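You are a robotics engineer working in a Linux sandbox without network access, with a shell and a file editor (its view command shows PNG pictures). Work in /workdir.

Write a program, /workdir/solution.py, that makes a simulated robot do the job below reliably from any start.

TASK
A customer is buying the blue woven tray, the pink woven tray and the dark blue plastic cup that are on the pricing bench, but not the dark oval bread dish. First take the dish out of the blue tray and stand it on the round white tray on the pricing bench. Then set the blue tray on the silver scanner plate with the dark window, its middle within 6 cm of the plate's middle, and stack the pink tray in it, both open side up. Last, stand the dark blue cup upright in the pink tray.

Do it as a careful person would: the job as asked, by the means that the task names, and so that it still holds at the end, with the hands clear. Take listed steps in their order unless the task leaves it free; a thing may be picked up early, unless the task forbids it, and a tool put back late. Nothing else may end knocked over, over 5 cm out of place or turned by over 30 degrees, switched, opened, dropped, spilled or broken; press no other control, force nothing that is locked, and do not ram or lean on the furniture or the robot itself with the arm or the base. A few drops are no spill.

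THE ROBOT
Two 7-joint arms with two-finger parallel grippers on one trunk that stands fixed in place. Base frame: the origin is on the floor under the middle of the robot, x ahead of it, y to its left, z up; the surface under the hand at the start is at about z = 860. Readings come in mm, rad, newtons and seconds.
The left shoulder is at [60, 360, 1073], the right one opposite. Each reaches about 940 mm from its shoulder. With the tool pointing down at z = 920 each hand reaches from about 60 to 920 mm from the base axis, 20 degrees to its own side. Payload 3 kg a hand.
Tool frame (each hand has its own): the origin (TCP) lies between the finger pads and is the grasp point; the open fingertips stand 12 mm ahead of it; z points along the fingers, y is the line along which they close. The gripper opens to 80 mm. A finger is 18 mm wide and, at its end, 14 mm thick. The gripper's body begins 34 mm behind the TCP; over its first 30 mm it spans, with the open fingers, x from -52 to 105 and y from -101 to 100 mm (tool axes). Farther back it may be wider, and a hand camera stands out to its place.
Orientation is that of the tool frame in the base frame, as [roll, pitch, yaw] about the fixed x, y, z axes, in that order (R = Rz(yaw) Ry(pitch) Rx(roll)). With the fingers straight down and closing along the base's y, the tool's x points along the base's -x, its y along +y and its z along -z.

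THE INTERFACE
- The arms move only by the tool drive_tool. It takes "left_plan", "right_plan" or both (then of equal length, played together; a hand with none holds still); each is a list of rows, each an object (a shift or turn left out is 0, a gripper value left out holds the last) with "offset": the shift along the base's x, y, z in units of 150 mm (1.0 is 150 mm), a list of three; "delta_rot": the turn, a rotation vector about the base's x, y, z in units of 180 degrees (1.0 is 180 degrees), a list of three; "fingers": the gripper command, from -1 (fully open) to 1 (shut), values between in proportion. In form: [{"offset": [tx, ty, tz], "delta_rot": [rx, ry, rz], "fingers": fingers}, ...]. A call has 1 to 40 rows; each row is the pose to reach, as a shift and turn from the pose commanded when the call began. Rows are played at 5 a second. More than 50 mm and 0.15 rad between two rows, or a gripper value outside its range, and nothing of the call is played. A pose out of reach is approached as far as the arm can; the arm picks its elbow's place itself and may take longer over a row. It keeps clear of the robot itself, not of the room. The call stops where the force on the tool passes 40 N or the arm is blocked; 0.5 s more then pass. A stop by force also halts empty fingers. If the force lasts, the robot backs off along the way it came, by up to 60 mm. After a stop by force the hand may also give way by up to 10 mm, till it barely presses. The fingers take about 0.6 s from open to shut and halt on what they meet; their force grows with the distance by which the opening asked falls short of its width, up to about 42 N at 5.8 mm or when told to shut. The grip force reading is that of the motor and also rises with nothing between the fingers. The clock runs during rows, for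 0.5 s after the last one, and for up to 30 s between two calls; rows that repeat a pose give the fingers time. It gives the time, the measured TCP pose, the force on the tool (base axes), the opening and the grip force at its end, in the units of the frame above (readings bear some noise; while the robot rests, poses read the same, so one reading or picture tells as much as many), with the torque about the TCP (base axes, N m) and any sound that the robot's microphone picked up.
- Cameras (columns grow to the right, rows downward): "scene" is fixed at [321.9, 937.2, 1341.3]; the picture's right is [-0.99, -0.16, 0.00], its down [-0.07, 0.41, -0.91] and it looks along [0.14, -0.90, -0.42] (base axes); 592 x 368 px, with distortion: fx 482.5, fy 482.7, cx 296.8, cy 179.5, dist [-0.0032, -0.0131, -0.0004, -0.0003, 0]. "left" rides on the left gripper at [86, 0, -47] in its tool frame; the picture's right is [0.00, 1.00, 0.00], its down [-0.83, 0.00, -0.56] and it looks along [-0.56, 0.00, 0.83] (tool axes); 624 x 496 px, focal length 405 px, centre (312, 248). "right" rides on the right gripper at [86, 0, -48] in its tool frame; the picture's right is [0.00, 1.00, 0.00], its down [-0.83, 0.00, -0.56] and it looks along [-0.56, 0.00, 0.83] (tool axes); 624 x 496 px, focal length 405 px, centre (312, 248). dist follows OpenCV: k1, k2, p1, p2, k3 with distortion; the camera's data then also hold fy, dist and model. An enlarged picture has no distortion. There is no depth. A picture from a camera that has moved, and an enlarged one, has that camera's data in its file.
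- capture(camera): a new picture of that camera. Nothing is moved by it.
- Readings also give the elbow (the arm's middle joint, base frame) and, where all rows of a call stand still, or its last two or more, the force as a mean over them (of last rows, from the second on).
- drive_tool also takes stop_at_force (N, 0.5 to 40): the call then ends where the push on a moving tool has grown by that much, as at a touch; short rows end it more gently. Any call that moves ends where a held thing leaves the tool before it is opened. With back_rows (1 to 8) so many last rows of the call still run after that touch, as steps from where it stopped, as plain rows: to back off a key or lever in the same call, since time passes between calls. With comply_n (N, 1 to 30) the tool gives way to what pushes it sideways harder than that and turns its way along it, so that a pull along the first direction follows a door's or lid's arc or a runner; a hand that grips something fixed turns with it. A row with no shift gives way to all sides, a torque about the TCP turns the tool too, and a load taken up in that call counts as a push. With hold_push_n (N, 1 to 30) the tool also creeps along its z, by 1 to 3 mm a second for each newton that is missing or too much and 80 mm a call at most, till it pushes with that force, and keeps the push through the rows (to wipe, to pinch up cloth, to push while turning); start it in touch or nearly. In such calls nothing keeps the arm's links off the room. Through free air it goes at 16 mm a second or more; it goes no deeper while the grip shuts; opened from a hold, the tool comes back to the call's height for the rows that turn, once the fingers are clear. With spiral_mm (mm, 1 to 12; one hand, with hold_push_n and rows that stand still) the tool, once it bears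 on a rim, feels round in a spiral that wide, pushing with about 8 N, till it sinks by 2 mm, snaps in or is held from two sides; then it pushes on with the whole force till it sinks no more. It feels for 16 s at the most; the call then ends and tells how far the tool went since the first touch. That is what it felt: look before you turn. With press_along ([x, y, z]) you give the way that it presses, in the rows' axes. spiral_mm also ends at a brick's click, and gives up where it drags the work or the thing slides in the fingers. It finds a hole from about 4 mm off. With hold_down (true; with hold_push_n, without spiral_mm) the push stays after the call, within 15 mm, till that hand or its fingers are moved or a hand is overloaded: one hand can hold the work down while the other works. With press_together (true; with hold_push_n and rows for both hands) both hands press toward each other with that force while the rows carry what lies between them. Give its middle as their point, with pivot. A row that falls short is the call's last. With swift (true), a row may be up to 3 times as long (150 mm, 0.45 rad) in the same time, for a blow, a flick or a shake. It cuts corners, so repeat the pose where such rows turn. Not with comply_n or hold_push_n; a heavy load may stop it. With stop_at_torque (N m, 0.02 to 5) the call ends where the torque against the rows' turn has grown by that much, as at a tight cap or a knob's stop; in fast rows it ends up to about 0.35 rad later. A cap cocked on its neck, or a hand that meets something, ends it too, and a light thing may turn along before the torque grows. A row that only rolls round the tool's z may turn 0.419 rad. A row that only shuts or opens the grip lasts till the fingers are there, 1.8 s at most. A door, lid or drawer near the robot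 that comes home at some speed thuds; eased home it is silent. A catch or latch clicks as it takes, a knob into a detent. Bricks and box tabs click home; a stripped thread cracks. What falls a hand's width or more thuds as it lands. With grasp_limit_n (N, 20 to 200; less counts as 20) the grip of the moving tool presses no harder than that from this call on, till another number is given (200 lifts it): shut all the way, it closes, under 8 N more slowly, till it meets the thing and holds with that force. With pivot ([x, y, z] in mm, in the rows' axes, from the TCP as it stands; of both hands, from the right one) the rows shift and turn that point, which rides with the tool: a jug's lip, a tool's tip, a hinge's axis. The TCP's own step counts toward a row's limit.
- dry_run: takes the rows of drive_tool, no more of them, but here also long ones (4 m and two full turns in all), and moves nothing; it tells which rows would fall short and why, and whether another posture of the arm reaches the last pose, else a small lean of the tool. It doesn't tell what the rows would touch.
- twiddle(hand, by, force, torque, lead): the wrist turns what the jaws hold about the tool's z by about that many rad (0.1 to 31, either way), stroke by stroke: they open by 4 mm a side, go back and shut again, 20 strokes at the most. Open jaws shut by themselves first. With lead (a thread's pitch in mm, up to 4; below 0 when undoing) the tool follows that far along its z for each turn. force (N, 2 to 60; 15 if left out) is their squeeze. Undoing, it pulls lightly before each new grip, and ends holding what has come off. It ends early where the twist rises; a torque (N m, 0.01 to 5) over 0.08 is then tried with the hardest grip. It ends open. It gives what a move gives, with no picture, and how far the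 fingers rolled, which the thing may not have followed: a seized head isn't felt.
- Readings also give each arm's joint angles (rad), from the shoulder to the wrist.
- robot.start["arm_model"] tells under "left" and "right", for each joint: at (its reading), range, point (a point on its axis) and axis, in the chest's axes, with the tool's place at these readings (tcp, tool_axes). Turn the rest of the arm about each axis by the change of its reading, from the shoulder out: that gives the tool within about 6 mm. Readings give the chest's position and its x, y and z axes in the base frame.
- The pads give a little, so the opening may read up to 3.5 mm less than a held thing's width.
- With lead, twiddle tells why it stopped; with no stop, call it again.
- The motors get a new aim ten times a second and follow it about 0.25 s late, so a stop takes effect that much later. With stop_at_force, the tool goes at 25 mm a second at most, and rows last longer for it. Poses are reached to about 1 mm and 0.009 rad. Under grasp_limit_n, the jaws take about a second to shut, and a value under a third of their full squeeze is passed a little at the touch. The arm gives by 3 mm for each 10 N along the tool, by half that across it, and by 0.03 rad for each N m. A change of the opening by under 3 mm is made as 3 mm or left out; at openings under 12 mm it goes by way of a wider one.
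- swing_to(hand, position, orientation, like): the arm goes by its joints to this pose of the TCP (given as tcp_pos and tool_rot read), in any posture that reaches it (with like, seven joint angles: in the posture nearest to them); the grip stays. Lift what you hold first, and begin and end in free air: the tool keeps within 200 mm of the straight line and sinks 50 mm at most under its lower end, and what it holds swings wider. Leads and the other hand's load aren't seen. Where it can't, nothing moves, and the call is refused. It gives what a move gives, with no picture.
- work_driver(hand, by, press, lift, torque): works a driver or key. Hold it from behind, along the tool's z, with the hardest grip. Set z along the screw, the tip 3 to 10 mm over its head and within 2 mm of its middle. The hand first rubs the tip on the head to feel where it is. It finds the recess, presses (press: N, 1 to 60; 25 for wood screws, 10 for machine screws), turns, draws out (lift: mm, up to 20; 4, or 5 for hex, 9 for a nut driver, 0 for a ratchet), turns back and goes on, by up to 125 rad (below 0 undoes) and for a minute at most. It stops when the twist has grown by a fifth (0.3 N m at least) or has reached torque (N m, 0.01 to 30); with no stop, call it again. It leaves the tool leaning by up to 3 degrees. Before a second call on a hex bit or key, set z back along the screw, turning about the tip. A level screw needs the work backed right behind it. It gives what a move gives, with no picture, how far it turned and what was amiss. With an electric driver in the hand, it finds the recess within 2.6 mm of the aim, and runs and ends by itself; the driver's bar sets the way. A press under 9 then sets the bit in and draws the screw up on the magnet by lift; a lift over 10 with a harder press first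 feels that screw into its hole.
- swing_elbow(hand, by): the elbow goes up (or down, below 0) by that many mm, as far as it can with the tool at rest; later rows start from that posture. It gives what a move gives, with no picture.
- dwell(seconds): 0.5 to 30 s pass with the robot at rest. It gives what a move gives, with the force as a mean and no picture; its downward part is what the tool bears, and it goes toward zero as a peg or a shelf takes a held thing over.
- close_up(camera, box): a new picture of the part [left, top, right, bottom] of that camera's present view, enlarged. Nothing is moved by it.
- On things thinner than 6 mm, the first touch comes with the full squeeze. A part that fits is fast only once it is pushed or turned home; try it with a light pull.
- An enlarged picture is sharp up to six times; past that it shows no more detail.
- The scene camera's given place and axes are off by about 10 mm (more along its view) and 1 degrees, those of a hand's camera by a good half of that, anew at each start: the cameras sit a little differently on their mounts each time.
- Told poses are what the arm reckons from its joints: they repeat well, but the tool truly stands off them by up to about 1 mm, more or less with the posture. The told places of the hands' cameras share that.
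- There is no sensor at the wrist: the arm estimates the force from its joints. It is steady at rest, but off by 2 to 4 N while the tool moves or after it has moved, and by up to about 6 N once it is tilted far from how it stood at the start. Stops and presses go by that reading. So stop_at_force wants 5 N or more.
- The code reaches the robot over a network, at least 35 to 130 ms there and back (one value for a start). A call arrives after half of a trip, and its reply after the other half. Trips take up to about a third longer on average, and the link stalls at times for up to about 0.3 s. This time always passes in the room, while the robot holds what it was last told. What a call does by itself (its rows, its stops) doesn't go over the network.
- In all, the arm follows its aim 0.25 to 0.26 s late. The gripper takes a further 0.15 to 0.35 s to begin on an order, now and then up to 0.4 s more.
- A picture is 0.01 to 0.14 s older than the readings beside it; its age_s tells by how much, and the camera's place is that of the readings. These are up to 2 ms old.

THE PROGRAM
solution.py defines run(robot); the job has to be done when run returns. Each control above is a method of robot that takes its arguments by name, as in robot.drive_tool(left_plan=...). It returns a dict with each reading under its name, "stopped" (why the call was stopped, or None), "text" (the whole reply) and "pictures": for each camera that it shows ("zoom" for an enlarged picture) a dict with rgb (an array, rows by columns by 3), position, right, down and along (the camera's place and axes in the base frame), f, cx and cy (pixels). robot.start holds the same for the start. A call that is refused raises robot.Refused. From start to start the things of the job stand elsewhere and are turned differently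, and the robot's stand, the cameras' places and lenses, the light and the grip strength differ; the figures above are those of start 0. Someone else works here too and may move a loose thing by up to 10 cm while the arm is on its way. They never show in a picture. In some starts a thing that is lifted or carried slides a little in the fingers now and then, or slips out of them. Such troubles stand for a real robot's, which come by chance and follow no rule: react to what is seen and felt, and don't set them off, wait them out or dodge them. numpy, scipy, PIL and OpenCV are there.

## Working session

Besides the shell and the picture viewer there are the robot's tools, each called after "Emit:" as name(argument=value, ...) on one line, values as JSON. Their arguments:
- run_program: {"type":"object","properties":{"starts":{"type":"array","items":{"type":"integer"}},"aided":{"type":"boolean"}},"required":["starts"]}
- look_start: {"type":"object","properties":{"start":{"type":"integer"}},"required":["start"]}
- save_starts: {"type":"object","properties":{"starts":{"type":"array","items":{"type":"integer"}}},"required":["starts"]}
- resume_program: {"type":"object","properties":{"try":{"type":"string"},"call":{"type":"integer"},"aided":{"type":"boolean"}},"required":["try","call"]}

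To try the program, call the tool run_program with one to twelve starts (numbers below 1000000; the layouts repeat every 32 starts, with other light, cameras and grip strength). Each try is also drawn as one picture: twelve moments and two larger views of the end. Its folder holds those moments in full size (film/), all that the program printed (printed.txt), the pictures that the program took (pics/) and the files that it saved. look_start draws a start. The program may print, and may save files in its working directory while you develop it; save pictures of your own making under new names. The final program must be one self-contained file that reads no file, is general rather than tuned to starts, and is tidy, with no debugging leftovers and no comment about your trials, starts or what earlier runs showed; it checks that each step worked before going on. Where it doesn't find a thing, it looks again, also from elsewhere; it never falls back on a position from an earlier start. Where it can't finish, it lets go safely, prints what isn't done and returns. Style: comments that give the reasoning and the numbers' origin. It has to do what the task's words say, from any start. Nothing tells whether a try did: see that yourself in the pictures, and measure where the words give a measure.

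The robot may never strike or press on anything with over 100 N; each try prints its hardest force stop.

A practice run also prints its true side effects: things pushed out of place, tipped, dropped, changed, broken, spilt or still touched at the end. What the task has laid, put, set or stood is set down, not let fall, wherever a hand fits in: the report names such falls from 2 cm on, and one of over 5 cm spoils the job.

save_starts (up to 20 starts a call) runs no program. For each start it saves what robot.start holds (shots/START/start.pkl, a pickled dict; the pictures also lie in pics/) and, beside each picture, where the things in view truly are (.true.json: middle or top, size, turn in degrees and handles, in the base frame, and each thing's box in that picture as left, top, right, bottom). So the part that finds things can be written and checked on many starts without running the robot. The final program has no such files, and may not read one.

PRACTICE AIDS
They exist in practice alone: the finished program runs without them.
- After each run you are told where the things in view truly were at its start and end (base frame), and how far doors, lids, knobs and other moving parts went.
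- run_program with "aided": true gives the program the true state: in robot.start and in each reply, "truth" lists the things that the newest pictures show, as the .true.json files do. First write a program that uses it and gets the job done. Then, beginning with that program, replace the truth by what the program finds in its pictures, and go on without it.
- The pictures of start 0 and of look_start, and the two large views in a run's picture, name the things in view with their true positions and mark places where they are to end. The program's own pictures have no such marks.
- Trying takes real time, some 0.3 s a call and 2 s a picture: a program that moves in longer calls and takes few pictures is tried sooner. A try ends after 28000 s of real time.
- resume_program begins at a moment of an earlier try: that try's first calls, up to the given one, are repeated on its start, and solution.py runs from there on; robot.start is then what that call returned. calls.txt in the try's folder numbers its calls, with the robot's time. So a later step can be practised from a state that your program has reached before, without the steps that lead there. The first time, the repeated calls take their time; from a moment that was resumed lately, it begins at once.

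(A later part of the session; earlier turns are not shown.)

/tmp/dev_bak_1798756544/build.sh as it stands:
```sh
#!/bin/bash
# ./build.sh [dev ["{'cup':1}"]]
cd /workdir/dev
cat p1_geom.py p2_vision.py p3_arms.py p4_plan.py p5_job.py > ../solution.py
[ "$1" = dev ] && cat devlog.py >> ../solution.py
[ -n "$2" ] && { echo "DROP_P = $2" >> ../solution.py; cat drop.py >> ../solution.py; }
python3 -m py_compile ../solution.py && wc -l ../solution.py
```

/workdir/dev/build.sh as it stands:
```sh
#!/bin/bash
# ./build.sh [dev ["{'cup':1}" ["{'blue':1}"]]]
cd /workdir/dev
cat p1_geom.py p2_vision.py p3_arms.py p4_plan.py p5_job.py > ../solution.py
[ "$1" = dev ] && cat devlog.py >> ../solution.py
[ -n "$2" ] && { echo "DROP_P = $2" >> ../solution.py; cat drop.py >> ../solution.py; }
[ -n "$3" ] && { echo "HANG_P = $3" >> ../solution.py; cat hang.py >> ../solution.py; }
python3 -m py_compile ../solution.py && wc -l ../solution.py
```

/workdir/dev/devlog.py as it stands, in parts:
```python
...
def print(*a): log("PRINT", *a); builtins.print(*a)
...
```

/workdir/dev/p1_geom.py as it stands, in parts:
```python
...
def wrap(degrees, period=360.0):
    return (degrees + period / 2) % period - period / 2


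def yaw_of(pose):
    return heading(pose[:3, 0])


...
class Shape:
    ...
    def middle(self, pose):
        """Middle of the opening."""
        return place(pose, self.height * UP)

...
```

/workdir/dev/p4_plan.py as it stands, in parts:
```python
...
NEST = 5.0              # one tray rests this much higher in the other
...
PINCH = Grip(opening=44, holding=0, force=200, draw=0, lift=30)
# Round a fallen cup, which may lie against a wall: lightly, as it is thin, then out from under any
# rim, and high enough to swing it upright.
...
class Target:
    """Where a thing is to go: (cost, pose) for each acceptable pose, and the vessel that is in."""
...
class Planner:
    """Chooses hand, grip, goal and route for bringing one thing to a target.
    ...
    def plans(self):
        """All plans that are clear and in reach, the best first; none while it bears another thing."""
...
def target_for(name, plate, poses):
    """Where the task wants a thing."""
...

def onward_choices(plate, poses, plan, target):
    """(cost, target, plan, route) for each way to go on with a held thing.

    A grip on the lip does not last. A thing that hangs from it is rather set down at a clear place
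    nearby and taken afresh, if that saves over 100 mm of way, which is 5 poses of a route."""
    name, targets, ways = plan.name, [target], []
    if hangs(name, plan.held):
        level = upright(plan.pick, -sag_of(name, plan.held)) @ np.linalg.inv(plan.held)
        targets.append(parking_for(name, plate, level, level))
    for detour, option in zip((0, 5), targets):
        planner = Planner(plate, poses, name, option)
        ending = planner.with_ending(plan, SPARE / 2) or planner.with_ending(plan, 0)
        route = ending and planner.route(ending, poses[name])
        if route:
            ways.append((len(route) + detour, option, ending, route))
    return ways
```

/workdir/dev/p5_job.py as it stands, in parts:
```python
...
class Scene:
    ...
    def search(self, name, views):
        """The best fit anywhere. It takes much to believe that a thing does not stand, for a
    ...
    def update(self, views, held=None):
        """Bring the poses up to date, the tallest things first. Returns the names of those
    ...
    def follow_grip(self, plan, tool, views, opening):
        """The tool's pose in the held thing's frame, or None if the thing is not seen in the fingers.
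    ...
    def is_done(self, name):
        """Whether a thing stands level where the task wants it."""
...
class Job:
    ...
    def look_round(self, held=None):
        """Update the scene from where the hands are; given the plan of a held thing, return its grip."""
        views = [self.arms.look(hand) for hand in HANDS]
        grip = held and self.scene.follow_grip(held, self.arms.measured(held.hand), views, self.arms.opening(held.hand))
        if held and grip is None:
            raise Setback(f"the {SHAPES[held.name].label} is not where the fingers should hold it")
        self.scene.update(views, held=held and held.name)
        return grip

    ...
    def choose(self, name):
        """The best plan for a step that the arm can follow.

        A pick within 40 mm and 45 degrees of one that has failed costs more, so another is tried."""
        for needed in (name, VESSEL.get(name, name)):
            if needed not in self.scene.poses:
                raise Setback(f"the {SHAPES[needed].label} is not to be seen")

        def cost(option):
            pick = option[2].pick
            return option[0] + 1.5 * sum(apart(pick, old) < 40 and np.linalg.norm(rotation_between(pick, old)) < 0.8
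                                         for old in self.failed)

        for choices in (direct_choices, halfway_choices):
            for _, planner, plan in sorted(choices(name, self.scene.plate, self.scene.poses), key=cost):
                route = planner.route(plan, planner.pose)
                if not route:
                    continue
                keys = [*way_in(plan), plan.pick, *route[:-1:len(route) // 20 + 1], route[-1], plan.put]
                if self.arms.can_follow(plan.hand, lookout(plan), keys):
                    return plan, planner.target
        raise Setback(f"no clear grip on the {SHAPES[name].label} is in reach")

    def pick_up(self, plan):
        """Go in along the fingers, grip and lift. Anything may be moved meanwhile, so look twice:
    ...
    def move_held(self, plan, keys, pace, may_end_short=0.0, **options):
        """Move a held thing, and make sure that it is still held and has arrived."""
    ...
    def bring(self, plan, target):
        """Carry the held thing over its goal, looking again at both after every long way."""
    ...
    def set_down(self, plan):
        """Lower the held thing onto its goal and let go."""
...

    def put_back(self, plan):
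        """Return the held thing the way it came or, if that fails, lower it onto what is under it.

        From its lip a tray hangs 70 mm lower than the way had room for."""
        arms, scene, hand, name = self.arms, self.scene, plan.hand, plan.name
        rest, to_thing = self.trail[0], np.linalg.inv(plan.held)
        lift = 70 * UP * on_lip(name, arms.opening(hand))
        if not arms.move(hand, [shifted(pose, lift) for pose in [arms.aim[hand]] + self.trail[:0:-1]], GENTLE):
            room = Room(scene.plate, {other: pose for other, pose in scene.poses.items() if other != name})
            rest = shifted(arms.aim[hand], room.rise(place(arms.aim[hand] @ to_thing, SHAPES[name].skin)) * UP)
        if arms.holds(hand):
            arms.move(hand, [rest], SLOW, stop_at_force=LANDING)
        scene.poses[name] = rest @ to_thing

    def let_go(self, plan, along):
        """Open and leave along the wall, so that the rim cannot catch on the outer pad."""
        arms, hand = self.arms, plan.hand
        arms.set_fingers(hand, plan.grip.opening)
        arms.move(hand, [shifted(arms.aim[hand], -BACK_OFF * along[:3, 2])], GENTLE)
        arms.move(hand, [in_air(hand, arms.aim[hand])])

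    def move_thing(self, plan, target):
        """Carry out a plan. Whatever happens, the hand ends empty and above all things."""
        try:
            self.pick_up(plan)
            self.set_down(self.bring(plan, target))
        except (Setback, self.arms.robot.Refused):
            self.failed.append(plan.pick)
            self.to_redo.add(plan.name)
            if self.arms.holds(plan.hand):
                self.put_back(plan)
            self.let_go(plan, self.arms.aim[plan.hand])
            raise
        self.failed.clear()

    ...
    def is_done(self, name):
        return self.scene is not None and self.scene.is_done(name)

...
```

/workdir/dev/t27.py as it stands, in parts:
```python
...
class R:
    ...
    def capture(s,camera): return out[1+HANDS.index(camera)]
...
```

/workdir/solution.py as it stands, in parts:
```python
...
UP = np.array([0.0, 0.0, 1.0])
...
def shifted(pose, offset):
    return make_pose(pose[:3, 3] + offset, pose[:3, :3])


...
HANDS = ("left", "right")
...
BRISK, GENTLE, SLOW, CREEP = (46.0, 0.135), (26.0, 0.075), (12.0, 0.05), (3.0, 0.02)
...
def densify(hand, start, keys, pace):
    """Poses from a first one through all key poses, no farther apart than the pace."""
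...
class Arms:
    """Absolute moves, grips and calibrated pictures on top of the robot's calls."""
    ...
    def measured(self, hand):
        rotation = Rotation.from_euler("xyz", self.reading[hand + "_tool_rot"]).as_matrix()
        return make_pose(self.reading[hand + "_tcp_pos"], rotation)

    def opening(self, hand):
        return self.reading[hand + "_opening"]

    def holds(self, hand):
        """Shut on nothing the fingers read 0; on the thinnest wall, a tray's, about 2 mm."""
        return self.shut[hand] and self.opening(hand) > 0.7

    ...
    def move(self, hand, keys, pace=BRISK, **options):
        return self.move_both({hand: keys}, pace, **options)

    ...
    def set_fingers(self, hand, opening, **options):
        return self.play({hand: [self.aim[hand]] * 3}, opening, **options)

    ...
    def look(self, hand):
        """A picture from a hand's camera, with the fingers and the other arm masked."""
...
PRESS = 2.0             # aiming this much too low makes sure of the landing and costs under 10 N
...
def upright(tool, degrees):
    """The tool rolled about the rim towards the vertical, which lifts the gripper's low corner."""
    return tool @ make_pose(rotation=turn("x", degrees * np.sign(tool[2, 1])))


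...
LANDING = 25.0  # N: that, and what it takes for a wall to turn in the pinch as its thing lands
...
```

```bash
cd /workdir; grep -n "" runs/043_start6/out.txt | sed -n '/FORCED DROP blue/,$p' | grep "see#\|PLAN\|PRINT\|true [a-z]\|final" | cut -c1-250 | head -36
```

```text
86:PRINT FORCED DROP blue 26 35 (644.3 -163.0 979.1 y-55.2 t0.0)
94:PRINT Setback: the blue tray slipped out of the fingers.
95: see#104 round 424,-107,860 y-0 t0 [0.32 1.00] | blue 607,-205,882 y-64 t7 [0.99 0.97] | pink 617,251,860 y18 t0 [1.00 1.00] | dish 375,-104,863 y-95 t0 [1.00 0.64] | cup 313,206,860 y-0 t0 [1.00 0.99]
96:    true dish 375,-103,863 y-95 t0 | round 424,-107,860 y-12 t0 | tray 608,-205,849 y-64 t8
97:PLAN blue right c1.7 pick (494.7 -263.4 938.9 y-64.1 t156.9) goal (740.3 -100.6 862.0 y-83.0 t0.0) put (613.2 -116.1 908.5 y-83.0 t154.0) 
100: see#109 blue 607,-206,883 y-64 t7 [0.97 1.00] | pink 616,252,860 y18 t0 [0.50 0.99] | dish 374,-105,863 y-95 t0 [0.86 0.81]
103: see#112 blue 607,-205,883 y-64 t7 [0.83 1.00] | pink 616,252,860 y18 t0 [0.50 0.93] | dish 374,-106,863 y-94 t0 [0.87 0.85]
109: see#117 pink 616,252,860 y18 t0 [0.50 1.00] | dish 374,-107,863 y-94 t0 [0.86 0.88]
110:    true tray 606,-205,875 y-63 t8
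117: see#124 round 423,-107,860 y-0 t0 [0.34 1.00] | pink 616,252,860 y18 t0 [0.50 1.00] | dish 374,-107,863 y-94 t0 [0.92 0.89]
118:    true tray 740,-100,932 y-83 t0
120: final goal (740.3 -100.6 862.0 y-83.0 t0.0) put (614.4 -116.4 908.5 y-83.1 t154.0)
125: see#132 round 424,-107,860 y-0 t0 [0.57 1.00] | blue 740,-101,862 y-83 t0 [0.76 1.00] | pink 617,251,860 y18 t0 [1.00 1.00] | dish 375,-104,863 y-95 t0 [1.00 0.74] | cup 313,206,860 y-0 t0 [1.00 0.99]
126:    true tray 741,-100,862 y-83 t0
127:PLAN pink left c0.7 pick (576.8 373.0 908.5 y18.3 t154.0) goal (739.9 -100.7 867.0 y97.0 t0.0) put (612.9 -116.4 942.5 y97.0 t160.0) 
130: see#137 round 424,-108,860 y-0 t0 [0.54 1.00] | blue 739,-102,862 y-83 t0 [1.00 1.00] | pink 616,252,860 y18 t0 [0.49 1.00] | dish 375,-104,863 y-95 t0 [1.00 0.76] | cup 313,207,860 y-0 t0 [0.31 1.00]
131:    true cup 1010,410,860 y-23 t0
133: see#140 round 424,-108,860 y-0 t0 [0.55 1.00] | blue 739,-102,862 y-83 t0 [1.00 1.00] | pink 616,252,860 y18 t0 [0.49 1.00] | dish 375,-104,863 y-95 t0 [1.00 0.74] | cup 313,207,860 y-0 t0 [0.31 1.00]
139: see#145 round 423,-108,860 y-0 t0 [0.54 1.00] | blue 739,-102,862 y-83 t0 [0.99 1.00] | dish 375,-104,863 y-95 t0 [1.00 0.72]
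140:    true tray 616,252,883 y18 t1
143:PRINT FORCED DROP pink 2 37 (619.1 243.4 970.0 y20.1 t0.0)
151:PRINT Setback: the pink tray slipped out of the fingers.
153: see#159 round 424,-107,860 y-0 t0 [0.57 1.00] | blue 740,-101,862 y-83 t0 [0.76 1.00] | pink 604,288,860 y20 t0 [1.00 1.00] | dish 375,-104,863 y-95 t0 [1.00 0.73] | cup 313,206,860 y-0 t0 [1.00 0.99]
154:    true tray 603,288,860 y20 t0
155:PLAN pink left c1.5 pick (589.9 418.5 908.5 y19.5 t154.0) goal (740.2 -100.8 867.0 y97.0 t0.0) put (609.5 -86.7 942.5 y97.0 t160.0) 
158: see#164 round 423,-108,860 y-0 t0 [0.55 0.92] | blue 740,-102,862 y-83 t0 [1.00 1.00] | pink 603,288,860 y19 t0 [0.42 0.99] | dish 375,-104,863 y-95 t0 [1.00 0.76]
159:    true cup 1015,525,860 y-139 t0
161: see#167 round 424,-108,860 y-0 t0 [0.54 1.00] | blue 739,-102,862 y-83 t0 [1.00 1.00] | pink 603,288,860 y19 t0 [0.42 1.00] | dish 375,-104,863 y-95 t0 [1.00 0.72]
167: see#172 round 423,-108,860 y-0 t0 [0.55 1.00] | blue 739,-102,862 y-83 t0 [1.00 1.00] | dish 375,-104,863 y-95 t0 [1.00 0.72]
168:    true tray 602,289,885 y19 t1
181: see#185 round 423,-108,860 y-0 t0 [0.42 1.00] | blue 741,-101,862 y-83 t0 [0.42 1.00] | dish 375,-104,863 y-95 t0 [1.00 0.54]
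182:    true tray 740,-102,1002 y97 t0
184: final goal (741.1 -100.9 867.0 y96.9 t0.0) put (611.6 -86.3 942.5 y97.0 t160.0)
190: see#195 round 424,-107,860 y-0 t0 [0.56 1.00] | blue 769,-100,862 y99 t0 [0.75 0.90] | pink 769,-100,862 y99 t0 [0.75 0.90] | dish 375,-104,863 y-95 t0 [1.00 0.73] | cup 313,206,860 y-0 t0 [1.00 0.99]
191:    true tray 768,-99,862 y-81 t0 | tray 767,-99,866 y99 t0
192:PRINT Setback: no clear grip on the blue tray is in reach.
```

```bash
cd /workdir; sed -n '176,189p' runs/043_start6/out.txt | cut -c1-210; python3 - <<'E'
# how far did the blue tray move between its set-down and the end, in all logged aided runs
import re,glob,math
res=[]
for f in sorted(glob.glob('runs/0[2-4]*/out.txt')):
    L=open(f).read().split('\n'); name=None; b=None; hold=None
    for i,l in enumerate(L):
        if l.startswith('PLAN'): name=l.split()[1]; aside='ASIDE' in l; fin=None
        m=re.match(r' grip pink d \[(.*?)\] \[(.*?)\] centre.* t([\d.]+)',l)
        if m: tilt=float(m[3])
        m=re.match(r' final goal \((\S+) (\S+) (\S+) .*put \((\S+) (\S+) (\S+)',l)
        if m and name=='pink' and float(m[3])>865: fin=(float(m[1]),float(m[2]),tilt, re.search(r'op ([\d.]+) ([\d.]+)',L[i+1]).groups(), re.search(r'F (\[.*?\])',L[i+1])[1])
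        m=re.search(r'see#.*pink (\d+),(-?\d+),86',l)
        if m and name=='pink' and fin: res.append((round(math.hypot(float(m[1])-fin[0],float(m[2])-fin[1]),1),f.split('/')[1],fin[2:])); fin=None
res.sort(reverse=True); print(len(res)); [print(r) for r in res[:14]]
E
```

```text
  #180 t282.9 l n5 [584.7, 74.6, 1050.2] F [-0.8, 0.6, -2.1] op 1.8 20.9 
  #181 t284.5 l n5 [592.2, 16.3, 1050.6] F [0.7, 0.2, -2.1] op 1.8 20.8 
  #182 t286.1 l n5 [601.4, -43.1, 1050.7] F [1.6, 0.4, -1.6] op 1.8 20.7 
  #183 t287.6 l n4 [610.1, -88.0, 1051.0] F [0.7, 0.4, -1.4] op 1.8 20.8 
 grip pink d [0.7 0.  0. ] [ 0.3 -0.   0.2] centre [ 739.7 -102.1 1033.4] y97.1 t0.4 sup 0.96
 see#185 round 423,-108,860 y-0 t0 [0.42 1.00] | blue 741,-101,862 y-83 t0 [0.42 1.00] | dish 375,-104,863 y-95 t0 [1.00 0.54]
    true tray 740,-102,1002 y97 t0
  #186 t290.3 l n5 [611.6, -85.7, 986.8] F [1.1, 1.0, -2.5] op 1.8 21.2 
 final goal (741.1 -100.9 867.0 y96.9 t0.0) put (611.6 -86.3 942.5 y97.0 t160.0)
  #187 t293.6 l n10 [611.6, -86.0, 942.9] F [0.5, 1.3, 0.2] op 1.8 21.1 
  #188 t295.4 l n3 [611.8, -86.3, 943.4] F [0.7, 2.4, 0.1] op 44.1 0.0 
  #189 t296.9 l n4 [580.7, -90.1, 1005.1] F [0.2, 1.2, 1.1] op 44.1 0.0 
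  #190 t298.4 l n4 [580.6, -90.1, 1120.3] F [-0.2, 0.9, 0.0] op 44.1 0.0 
  #194 swing left [0.6, 0.005, -0.145, 1.874, 0.005, 1.265, 0.454] None
69
(27.9, '043_start6', (0.4, ('1.8', '21.1'), '[0.5, 1.3, 0.2]'))
(15.4, '043_start310', (1.5, ('1.8', '22.9'), '[-0.2, -0.3, 1.9]'))
(12.6, '031_start315', (0.2, ('1.8', '41.4'), '[1.4, -0.5, 0.2]'))
(8.3, '039_start304', (44.3, ('4.8', '43.3'), '[0.6, -2.3, 2.4]'))
(6.8, '040_start304', (26.2, ('5.1', '42.8'), '[-0.3, 0.0, 3.3]'))
(6.0, '039_start317', (23.2, ('4.9', '32.4'), '[0.0, 0.4, -1.0]'))
(5.3, '042_start318', (26.1, ('5.2', '23.4'), '[0.8, -0.9, -0.3]'))
(4.7, '039_start309', (26.5, ('5.3', '23.0'), '[-1.0, -2.5, -2.1]'))
(4.7, '024_start221', (0.7, ('1.9', '36.9'), '[0.2, 0.6, -2.2]'))
(4.3, '042_start312', (18.5, ('5.1', '39.6'), '[-0.6, 0.6, 0.6]'))
(4.3, '040_start319', (22.8, ('5.1', '28.2'), '[-0.3, -1.2, -1.4]'))
(4.0, '042_start23', (26.4, ('5.0', '41.9'), '[-1.4, -0.2, 0.0]'))
(4.0, '039_start321', (27.3, ('4.9', '31.9'), '[-2.4, 2.1, -0.9]'))
(3.5, '040_start321', (21.1, ('5.1', '32.2'), '[-1.6, 0.5, 0.1]'))
```

```bash
cd /workdir; cat dev/resume.py | head -30; sed -n '186,190p' runs/043_start6/calls.txt | cut -c1-200; grep -n "PLAN pink" runs/043_start310/out.txt runs/031_start315/out.txt | cut -c1-200; python3 - <<'E'
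import re,glob
n=0;m=0
for f in sorted(glob.glob('/workdir/runs/0[2-4]*/out.txt')):
    for l in open(f):
        g=re.match(r'PLAN pink \w+ \S+ pick .*goal \((\S+) (\S+) 867.0 y(\S+).*put \((\S+) (\S+)',l)
        if g:
            import numpy as np
            gx,gy,yaw,px,py=map(float,g.groups()); a=np.radians(yaw)
            off=(px-gx)*np.cos(a)+(py-gy)*np.sin(a)
            n+=1
            if abs(off)>15: m+=1; print(f.split('/')[3],round(off),end='; ')
print(m,n)
E
```

```text
# python3 resume.py run n : dev build that takes over the state known before call n
import sys,pickle,os
os.system('./build.sh dev')
S=[r for r in pickle.load(open('/workdir/runs/%s/shots.pkl'%sys.argv[1],'rb')) if 'update' in r and r['n']<=int(sys.argv[2])][-1]
L=lambda a:'np.array(%r)'%a.tolist()
open('/workdir/solution.py','a').write('''
def _cal(self):
    self.arms.mount = {%s}
    return %s
Job.calibrate_cameras = _cal
_si = Scene.__init__
def _sinit(self, plate):
    _si(self, plate); self.poses = {%s}; JOB[0].to_redo.add("cup")
Scene.__init__ = _sinit
'''%(', '.join('%r: %s'%(k,L(v)) for k,v in S['mount'].items()),L(S['plate']),', '.join('%r: %s'%(k,L(v)) for k,v in S['after'].items())))
186 290.3 s drive_tool
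187 293.6 s drive_tool
188 295.4 s drive_tool
189 296.9 s drive_tool
190 298.4 s drive_tool
runs/043_start310/out.txt:101:PLAN pink left c0.9 pick (581.8 246.4 908.5 y-173.6 t154.0) goal (691.9 -149.9 867.0 y-82.9 t0.0) put (564.9 -165.7 942.5 y97.1 t160.0) 
runs/043_start310/out.txt:122:PLAN pink right c1.1 pick (581.8 238.8 908.5 y6.0 t154.0) goal (691.7 -152.5 867.0 y-82.8 t0.0) put (564.7 -168.5 942.5 y-82.8 t160.0) 
runs/031_start315/out.txt:75:PLAN pink left c2.0 pick (548.8 324.6 908.5 y72.2 t154.0) goal (741.4 -164.8 867.0 y97.3 t0.0) put (614.5 -181.1 942.5 y97.3 t160.0) 
040_start312 30; 043_start6 30; 2 92
```

```bash
cd /workdir/dev; ./build.sh >/dev/null; cat >> ../solution.py <<'E'


def run(robot):
    np.set_printoptions(precision=1, suppress=True)
    a = Arms(robot); h = "left"; a.shut[h] = True
    def tell(tag):
        r = robot.capture(camera="right")
        T = [(np.round(t["centre"], 1).tolist(), round(t["tilt"], 1)) for t in r["truth"] if t["name"] == "woven tray" and abs(t["centre"][1]) < 200]
        print(tag, a.reading[h + "_tcp_pos"], a.reading[h + "_contact_force"], a.opening(h), T[-2:])
    carrying = a.aim[h].copy()
    put = shifted(upright(carrying, 6), np.r_[0, 0, 942.5 - carrying[2, 3]])
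    low = shifted(carrying, (put[2, 3] - carrying[2, 3] + 1.7 * 6 + PRESS) * UP)
    a.move(h, [low] + densify(h, low, [put], CREEP), SLOW, stop_at_force=LANDING); tell("put")
    a.set_fingers(h, 44); tell("open")
    a.move(h, [shifted(a.aim[h], -70 * carrying[:3, 2])], GENTLE); tell("back")
E
```

```text
(no output)
```

Emit:
resume_program(try="043_start6", call=186, aided=true)

```text
start 6: the program ran to its end; ended at 297 s after 6 calls; force stops 0; side effects: none; picture: runs/044_start6/film.png
truly, at the start (base frame, mm): bread dish middle [550.0, -410.0, 898.0], turned 0.0 degrees; round tray middle [425.0, -107.0, 876.0], turned -12.0 degrees; woven tray middle [550.0, -410.0, 891.0], turned -90.0 degrees; scanner plate top [710.0, -100.0, 862.0], turned -90.0 degrees; woven tray middle [616.0, 252.0, 891.0], turned -72.0 degrees; plastic cup middle [313.0, 206.0, 910.0], turned -155.0 degrees; new tray top [616.0, 252.0, 864.0], turned -72.0 degrees; print key middle [863.0, -428.0, 949.0], slid to -0.0 (shut 0.0, open 3.0); ticket printer middle [915.0, -390.0, 902.0], turned -90.0 degrees; printer lid middle [966.0, -390.0, 958.0], turned to -0.0 degrees (shut 0.0, open 95.0); barcode scanner trigger middle [956.0, 75.0, 985.0], turned to -0.0 degrees (shut 0.0, open 12.0); label roll middle [954.0, -390.0, 910.0], turned -90.0 degrees; delivery docket middle [750.0, -630.0, 860.0], turned -86.0 degrees; barcode scanner middle [990.0, 75.0, 956.0], turned -90.0 degrees
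truly, at the end (base frame, mm): bread dish middle [375.0, -103.0, 897.0], turned -95.0 degrees; round tray middle [424.0, -107.0, 876.0], turned -12.0 degrees; woven tray middle [758.0, -100.0, 894.0], turned -171.0 degrees; scanner plate top [710.0, -100.0, 862.0], turned -90.0 degrees; woven tray middle [758.0, -100.0, 899.0], turned 9.0 degrees; plastic cup middle [313.0, 206.0, 910.0], turned -155.0 degrees; new tray top [758.0, -100.0, 872.0], turned 9.0 degrees; price checker switch middle [975.0, -80.0, 900.0], turned to 12.0 degrees (shut -12.0, open 12.0); clear key middle [975.0, -135.0, 900.0], slid to -0.0 (shut 0.0, open 3.0); barcode scanner trigger middle [956.0, 75.0, 985.0], turned to -0.0 degrees (shut 0.0, open 12.0); barcode scanner middle [990.0, 75.0, 956.0], turned -90.0 degrees; print key middle [863.0, -428.0, 949.0], slid to -0.0 (shut 0.0, open 3.0)
truly, parts that move: print key slides from 0 (shut) to 3 (open) mm: -0 at the start, -0 to -0 on the way, -0 at the end; printer lid turns from 0 (shut) to 95 (open) degrees: -0 at the start, -0 to -0 on the way, -0 at the end; barcode scanner trigger turns from 0 (shut) to 12 (open) degrees: -0 at the start, -0 to -0 on the way, -0 at the end; price checker switch turns from -12 (shut) to 12 (open) degrees: 12 at the start, 12 to 12 on the way, 12 at the end; clear key slides from 0 (shut) to 3 (open) mm: -0 at the start, -0 to -0 on the way, -0 at the end
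put [611.8, -86.1, 942.5] [0.3, 1.0, -1.0] 1.8 [([741.0, -101.0, 894.0], 0), ([740.0, -100.0, 912.0], 6)]
open [611.8, -86.3, 942.4] [0.5, 1.5, 0.9] 44.1 [([758.0, -100.0, 894.0], 0), ([758.0, -100.0, 899.0], 0)]
back [580.5, -90.4, 1004.7] [1.2, 0.8, 0.8] 44.1 [([758.0, -100.0, 894.0], 0), ([758.0, -100.0, 899.0], 0)]
```

```bash
cd /workdir/dev; python3 - <<'E'
p='/workdir/dev/p4_plan.py'; s=open(p).read()
s=s.replace('''# Round a fallen cup, which''','''# On the walls of two nested trays, which are too heavy for a pinch to lift level.
DRAG = replace(PINCH, lift=0)
# Round a fallen cup, which''')
s=s.replace('''def onward_choices(''','''def drag_choices(name, plate, poses):
    """The same for sliding the stacked trays back, with little turning, if they have been pushed
    off the plate's middle. No finger fits between them to take the pink one out first."""
    goals = [(cost, goal) for cost, goal in target_for(name, plate, poses).goals
             if abs(wrap(yaw_of(goal) - yaw_of(poses[name]))) < 30]
    planner = Planner(plate, {other: pose for other, pose in poses.items() if other != "pink"}, name, Target(goals))
    return [(plan.cost, planner, replace(plan, grip=DRAG)) for plan in planner.plans()]


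def onward_choices(''')
open(p,'w').write(s)
p='/workdir/dev/p5_job.py'; s=open(p).read()
s=s.replace('''        for choices in (direct_choices, halfway_choices):
''','''        stacked = name == "blue" and self.scene.is_done("pink")
        for choices in (drag_choices,) if stacked else (direct_choices, halfway_choices):
''')
s=s.replace('''            self.pick_up(plan)
            self.set_down(self.bring(plan, target))
''','''            self.pick_up(plan)
            if plan.grip is DRAG:
                self.drag(plan)
            else:
                self.set_down(self.bring(plan, target))
''')
s=s.replace('''    def put_back(self, plan):''','''    def drag(self, plan):
        """Slide the stack to its goal, with the pinched side 3 mm up to pass the plate's edge."""
        end = plan.goal @ plan.held
        raised = [shifted(pose, 3 * UP) for pose in (self.arms.aim[plan.hand], end)]
        self.move_held(plan, raised + [end], CREEP, stop_at_force=LANDING)
        self.let_go(plan, end)
        self.scene.poses.update(blue=plan.goal, pink=shifted(plan.goal, NEST * UP))

    def put_back(self, plan):''')
open(p,'w').write(s)
E
python3 resume.py 043_start6 195
```

```text
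1646 ../solution.py
```

Emit:
resume_program(try="043_start6", call=195, aided=true)

```text
start 6: the program ran to its end; ended at 385 s after 51 calls; force stops 0; side effects: none; picture: runs/045_start6/film.png
truly, at the start (base frame, mm): bread dish middle [550.0, -410.0, 898.0], turned 0.0 degrees; round tray middle [425.0, -107.0, 876.0], turned -12.0 degrees; woven tray middle [550.0, -410.0, 891.0], turned -90.0 degrees; scanner plate top [710.0, -100.0, 862.0], turned -90.0 degrees; woven tray middle [616.0, 252.0, 891.0], turned -72.0 degrees; plastic cup middle [313.0, 206.0, 910.0], turned -155.0 degrees; new tray top [616.0, 252.0, 864.0], turned -72.0 degrees; print key middle [863.0, -428.0, 949.0], slid to -0.0 (shut 0.0, open 3.0); ticket printer middle [915.0, -390.0, 902.0], turned -90.0 degrees; printer lid middle [966.0, -390.0, 958.0], turned to -0.0 degrees (shut 0.0, open 95.0); barcode scanner trigger middle [956.0, 75.0, 985.0], turned to -0.0 degrees (shut 0.0, open 12.0); label roll middle [954.0, -390.0, 910.0], turned -90.0 degrees; delivery docket middle [750.0, -630.0, 860.0], turned -86.0 degrees; barcode scanner middle [990.0, 75.0, 956.0], turned -90.0 degrees
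truly, at the end (base frame, mm): bread dish middle [375.0, -103.0, 897.0], turned -95.0 degrees; round tray middle [424.0, -107.0, 876.0], turned -12.0 degrees; woven tray middle [739.0, -99.0, 894.0], turned -180.0 degrees; scanner plate top [710.0, -100.0, 862.0], turned -90.0 degrees; woven tray middle [739.0, -98.0, 899.0], turned 0.0 degrees; plastic cup middle [739.0, -99.0, 922.0], turned -154.0 degrees; new tray top [738.0, -98.0, 872.0], turned 0.0 degrees
truly, parts that move: print key slides from 0 (shut) to 3 (open) mm: -0 at the start, -0 to -0 on the way, -0 at the end; printer lid turns from 0 (shut) to 95 (open) degrees: -0 at the start, -0 to -0 on the way, -0 at the end; barcode scanner trigger turns from 0 (shut) to 12 (open) degrees: -0 at the start, -0 to -0 on the way, -0 at the end; price checker switch turns from -12 (shut) to 12 (open) degrees: 12 at the start, 12 to 12 on the way, 12 at the end; clear key slides from 0 (shut) to 3 (open) mm: -0 at the start, -0 to -0 on the way, -0 at the end
All done.
```

```bash
cd /workdir; grep -v "true $" runs/045_start6/out.txt | sed -n '4,20p' | cut -c1-190
```

```text
  #5 t315.6 r n15 [618.2, -123.5, 1119.9] F [-0.2, -1.7, -0.7] op 79.6 0.1 
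  #6 t317.9 r n6 [617.7, -123.7, 975.9] F [-0.9, -2.0, -1.5] op 43.6 0.1 
 see#8 round 423,-107,860 y-0 t0 [0.39 1.00] | pink 767,-99,867 y99 t0 [0.76 1.00] | dish 374,-107,863 y-95 t0 [1.00 0.97]
  #9 t320.4 r n3 [630.0, -121.8, 945.2] F [-1.5, -1.6, 0.1] op 43.6 0.1 
 see#11 round 422,-107,860 y-0 t0 [0.35 0.95] | pink 767,-99,867 y99 t0 [0.74 1.00] | dish 374,-107,863 y-94 t0 [1.00 0.84]
  #12 t323.0 r n3 [643.1, -120.2, 910.9] F [-0.5, -1.2, -0.2] op 43.6 0.0 
  #13 t329.1 r n3 [643.0, -120.3, 911.2] F [-1.3, -1.0, 1.7] op 5.1 21.4 
  #14 t330.3 r n3 [643.2, -120.3, 911.2] F [-0.8, -1.2, 1.7] op 3.8 20.9 
  #15 t334.6 r n18 [612.4, -100.8, 911.5] F [-3.6, -1.9, 0.7] op 3.8 20.6 
  #16 t336.2 r n3 [612.8, -100.6, 910.6] F [-1.5, -2.3, -0.7] op 43.6 0.0 
  #17 t337.6 r n4 [581.6, -101.0, 973.6] F [-1.0, -1.1, -0.9] op 43.6 0.2 
  #18 t339.3 r n5 [581.5, -100.7, 1120.5] F [-0.1, -1.8, -1.9] op 43.6 0.1 
 see#21 round 424,-107,860 y-0 t0 [0.57 1.00] | pink 738,-99,867 y90 t0 [0.76 1.00] | dish 375,-104,863 y-95 t0 [1.00 0.79] | cup 313,206,860 y-0 t0 [1.00 0.99]
    true tray 739,-99,862 y-90 t0 | tray 739,-98,866 y90 t0
PLAN cup right c1.9 pick (319.0 173.5 934.0 y-170.0 t174.5) goal (738.3 -98.5 871.0 y0.1 t0.0) put (744.2 -131.3 943.0 y-169.9 t174.5) 
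  #23 t348.0 r n14 [320.0, 166.8, 1119.8] F [0.0, -2.6, -1.8] op 79.6 0.1 
  #24 t350.4 r n5 [320.2, 166.4, 1003.5] F [-0.5, -2.4, -1.5] op 43.6 0.1 
```

```bash
cd /workdir/dev; python3 - <<'E'
p='/workdir/dev/p5_job.py'; s=open(p).read()
s=s.replace('''            if self.arms.holds(plan.hand):
                self.put_back(plan)''','''            if self.arms.holds(plan.hand) and plan.grip is not DRAG:
                self.put_back(plan)''')
s=s.replace('''        views = [self.arms.look(hand) for hand in HANDS]
        grip = held and self.scene.follow_grip(held, self.arms.measured(held.hand), views, self.arms.opening(held.hand))
''','''        arms = self.arms
        views = [arms.look(hand) for hand in HANDS]
        grip = held and self.scene.follow_grip(held, arms.measured(held.hand), views, arms.opening(held.hand))
''')
open(p,'w').write(s)
E
./build.sh; cp ../solution.py final_v2.py; md5sum final_v2.py; awk 'length>120{print FILENAME": "FNR": "length}' final_v2.py; python3 -m pyflakes final_v2.py 2>&1 | head; grep -n -i "start [0-9]\|trial\|debug\|truth\|run [0-9]\|open(" final_v2.py
```

```text
1573 ../solution.py
beaa56617e55142960f19d14e54688b2  final_v2.py
python3.13: No module named pyflakes
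243:def is_open(mask, pixels):
282:    shown &= is_open(mask, pixels)
381:        steps += list(colour_step(SHAPES["blue"], *view.sample(pixels))[is_open(mask, pixels).all(0)])
398:        hidden = ~is_open(mask, pixels)
```

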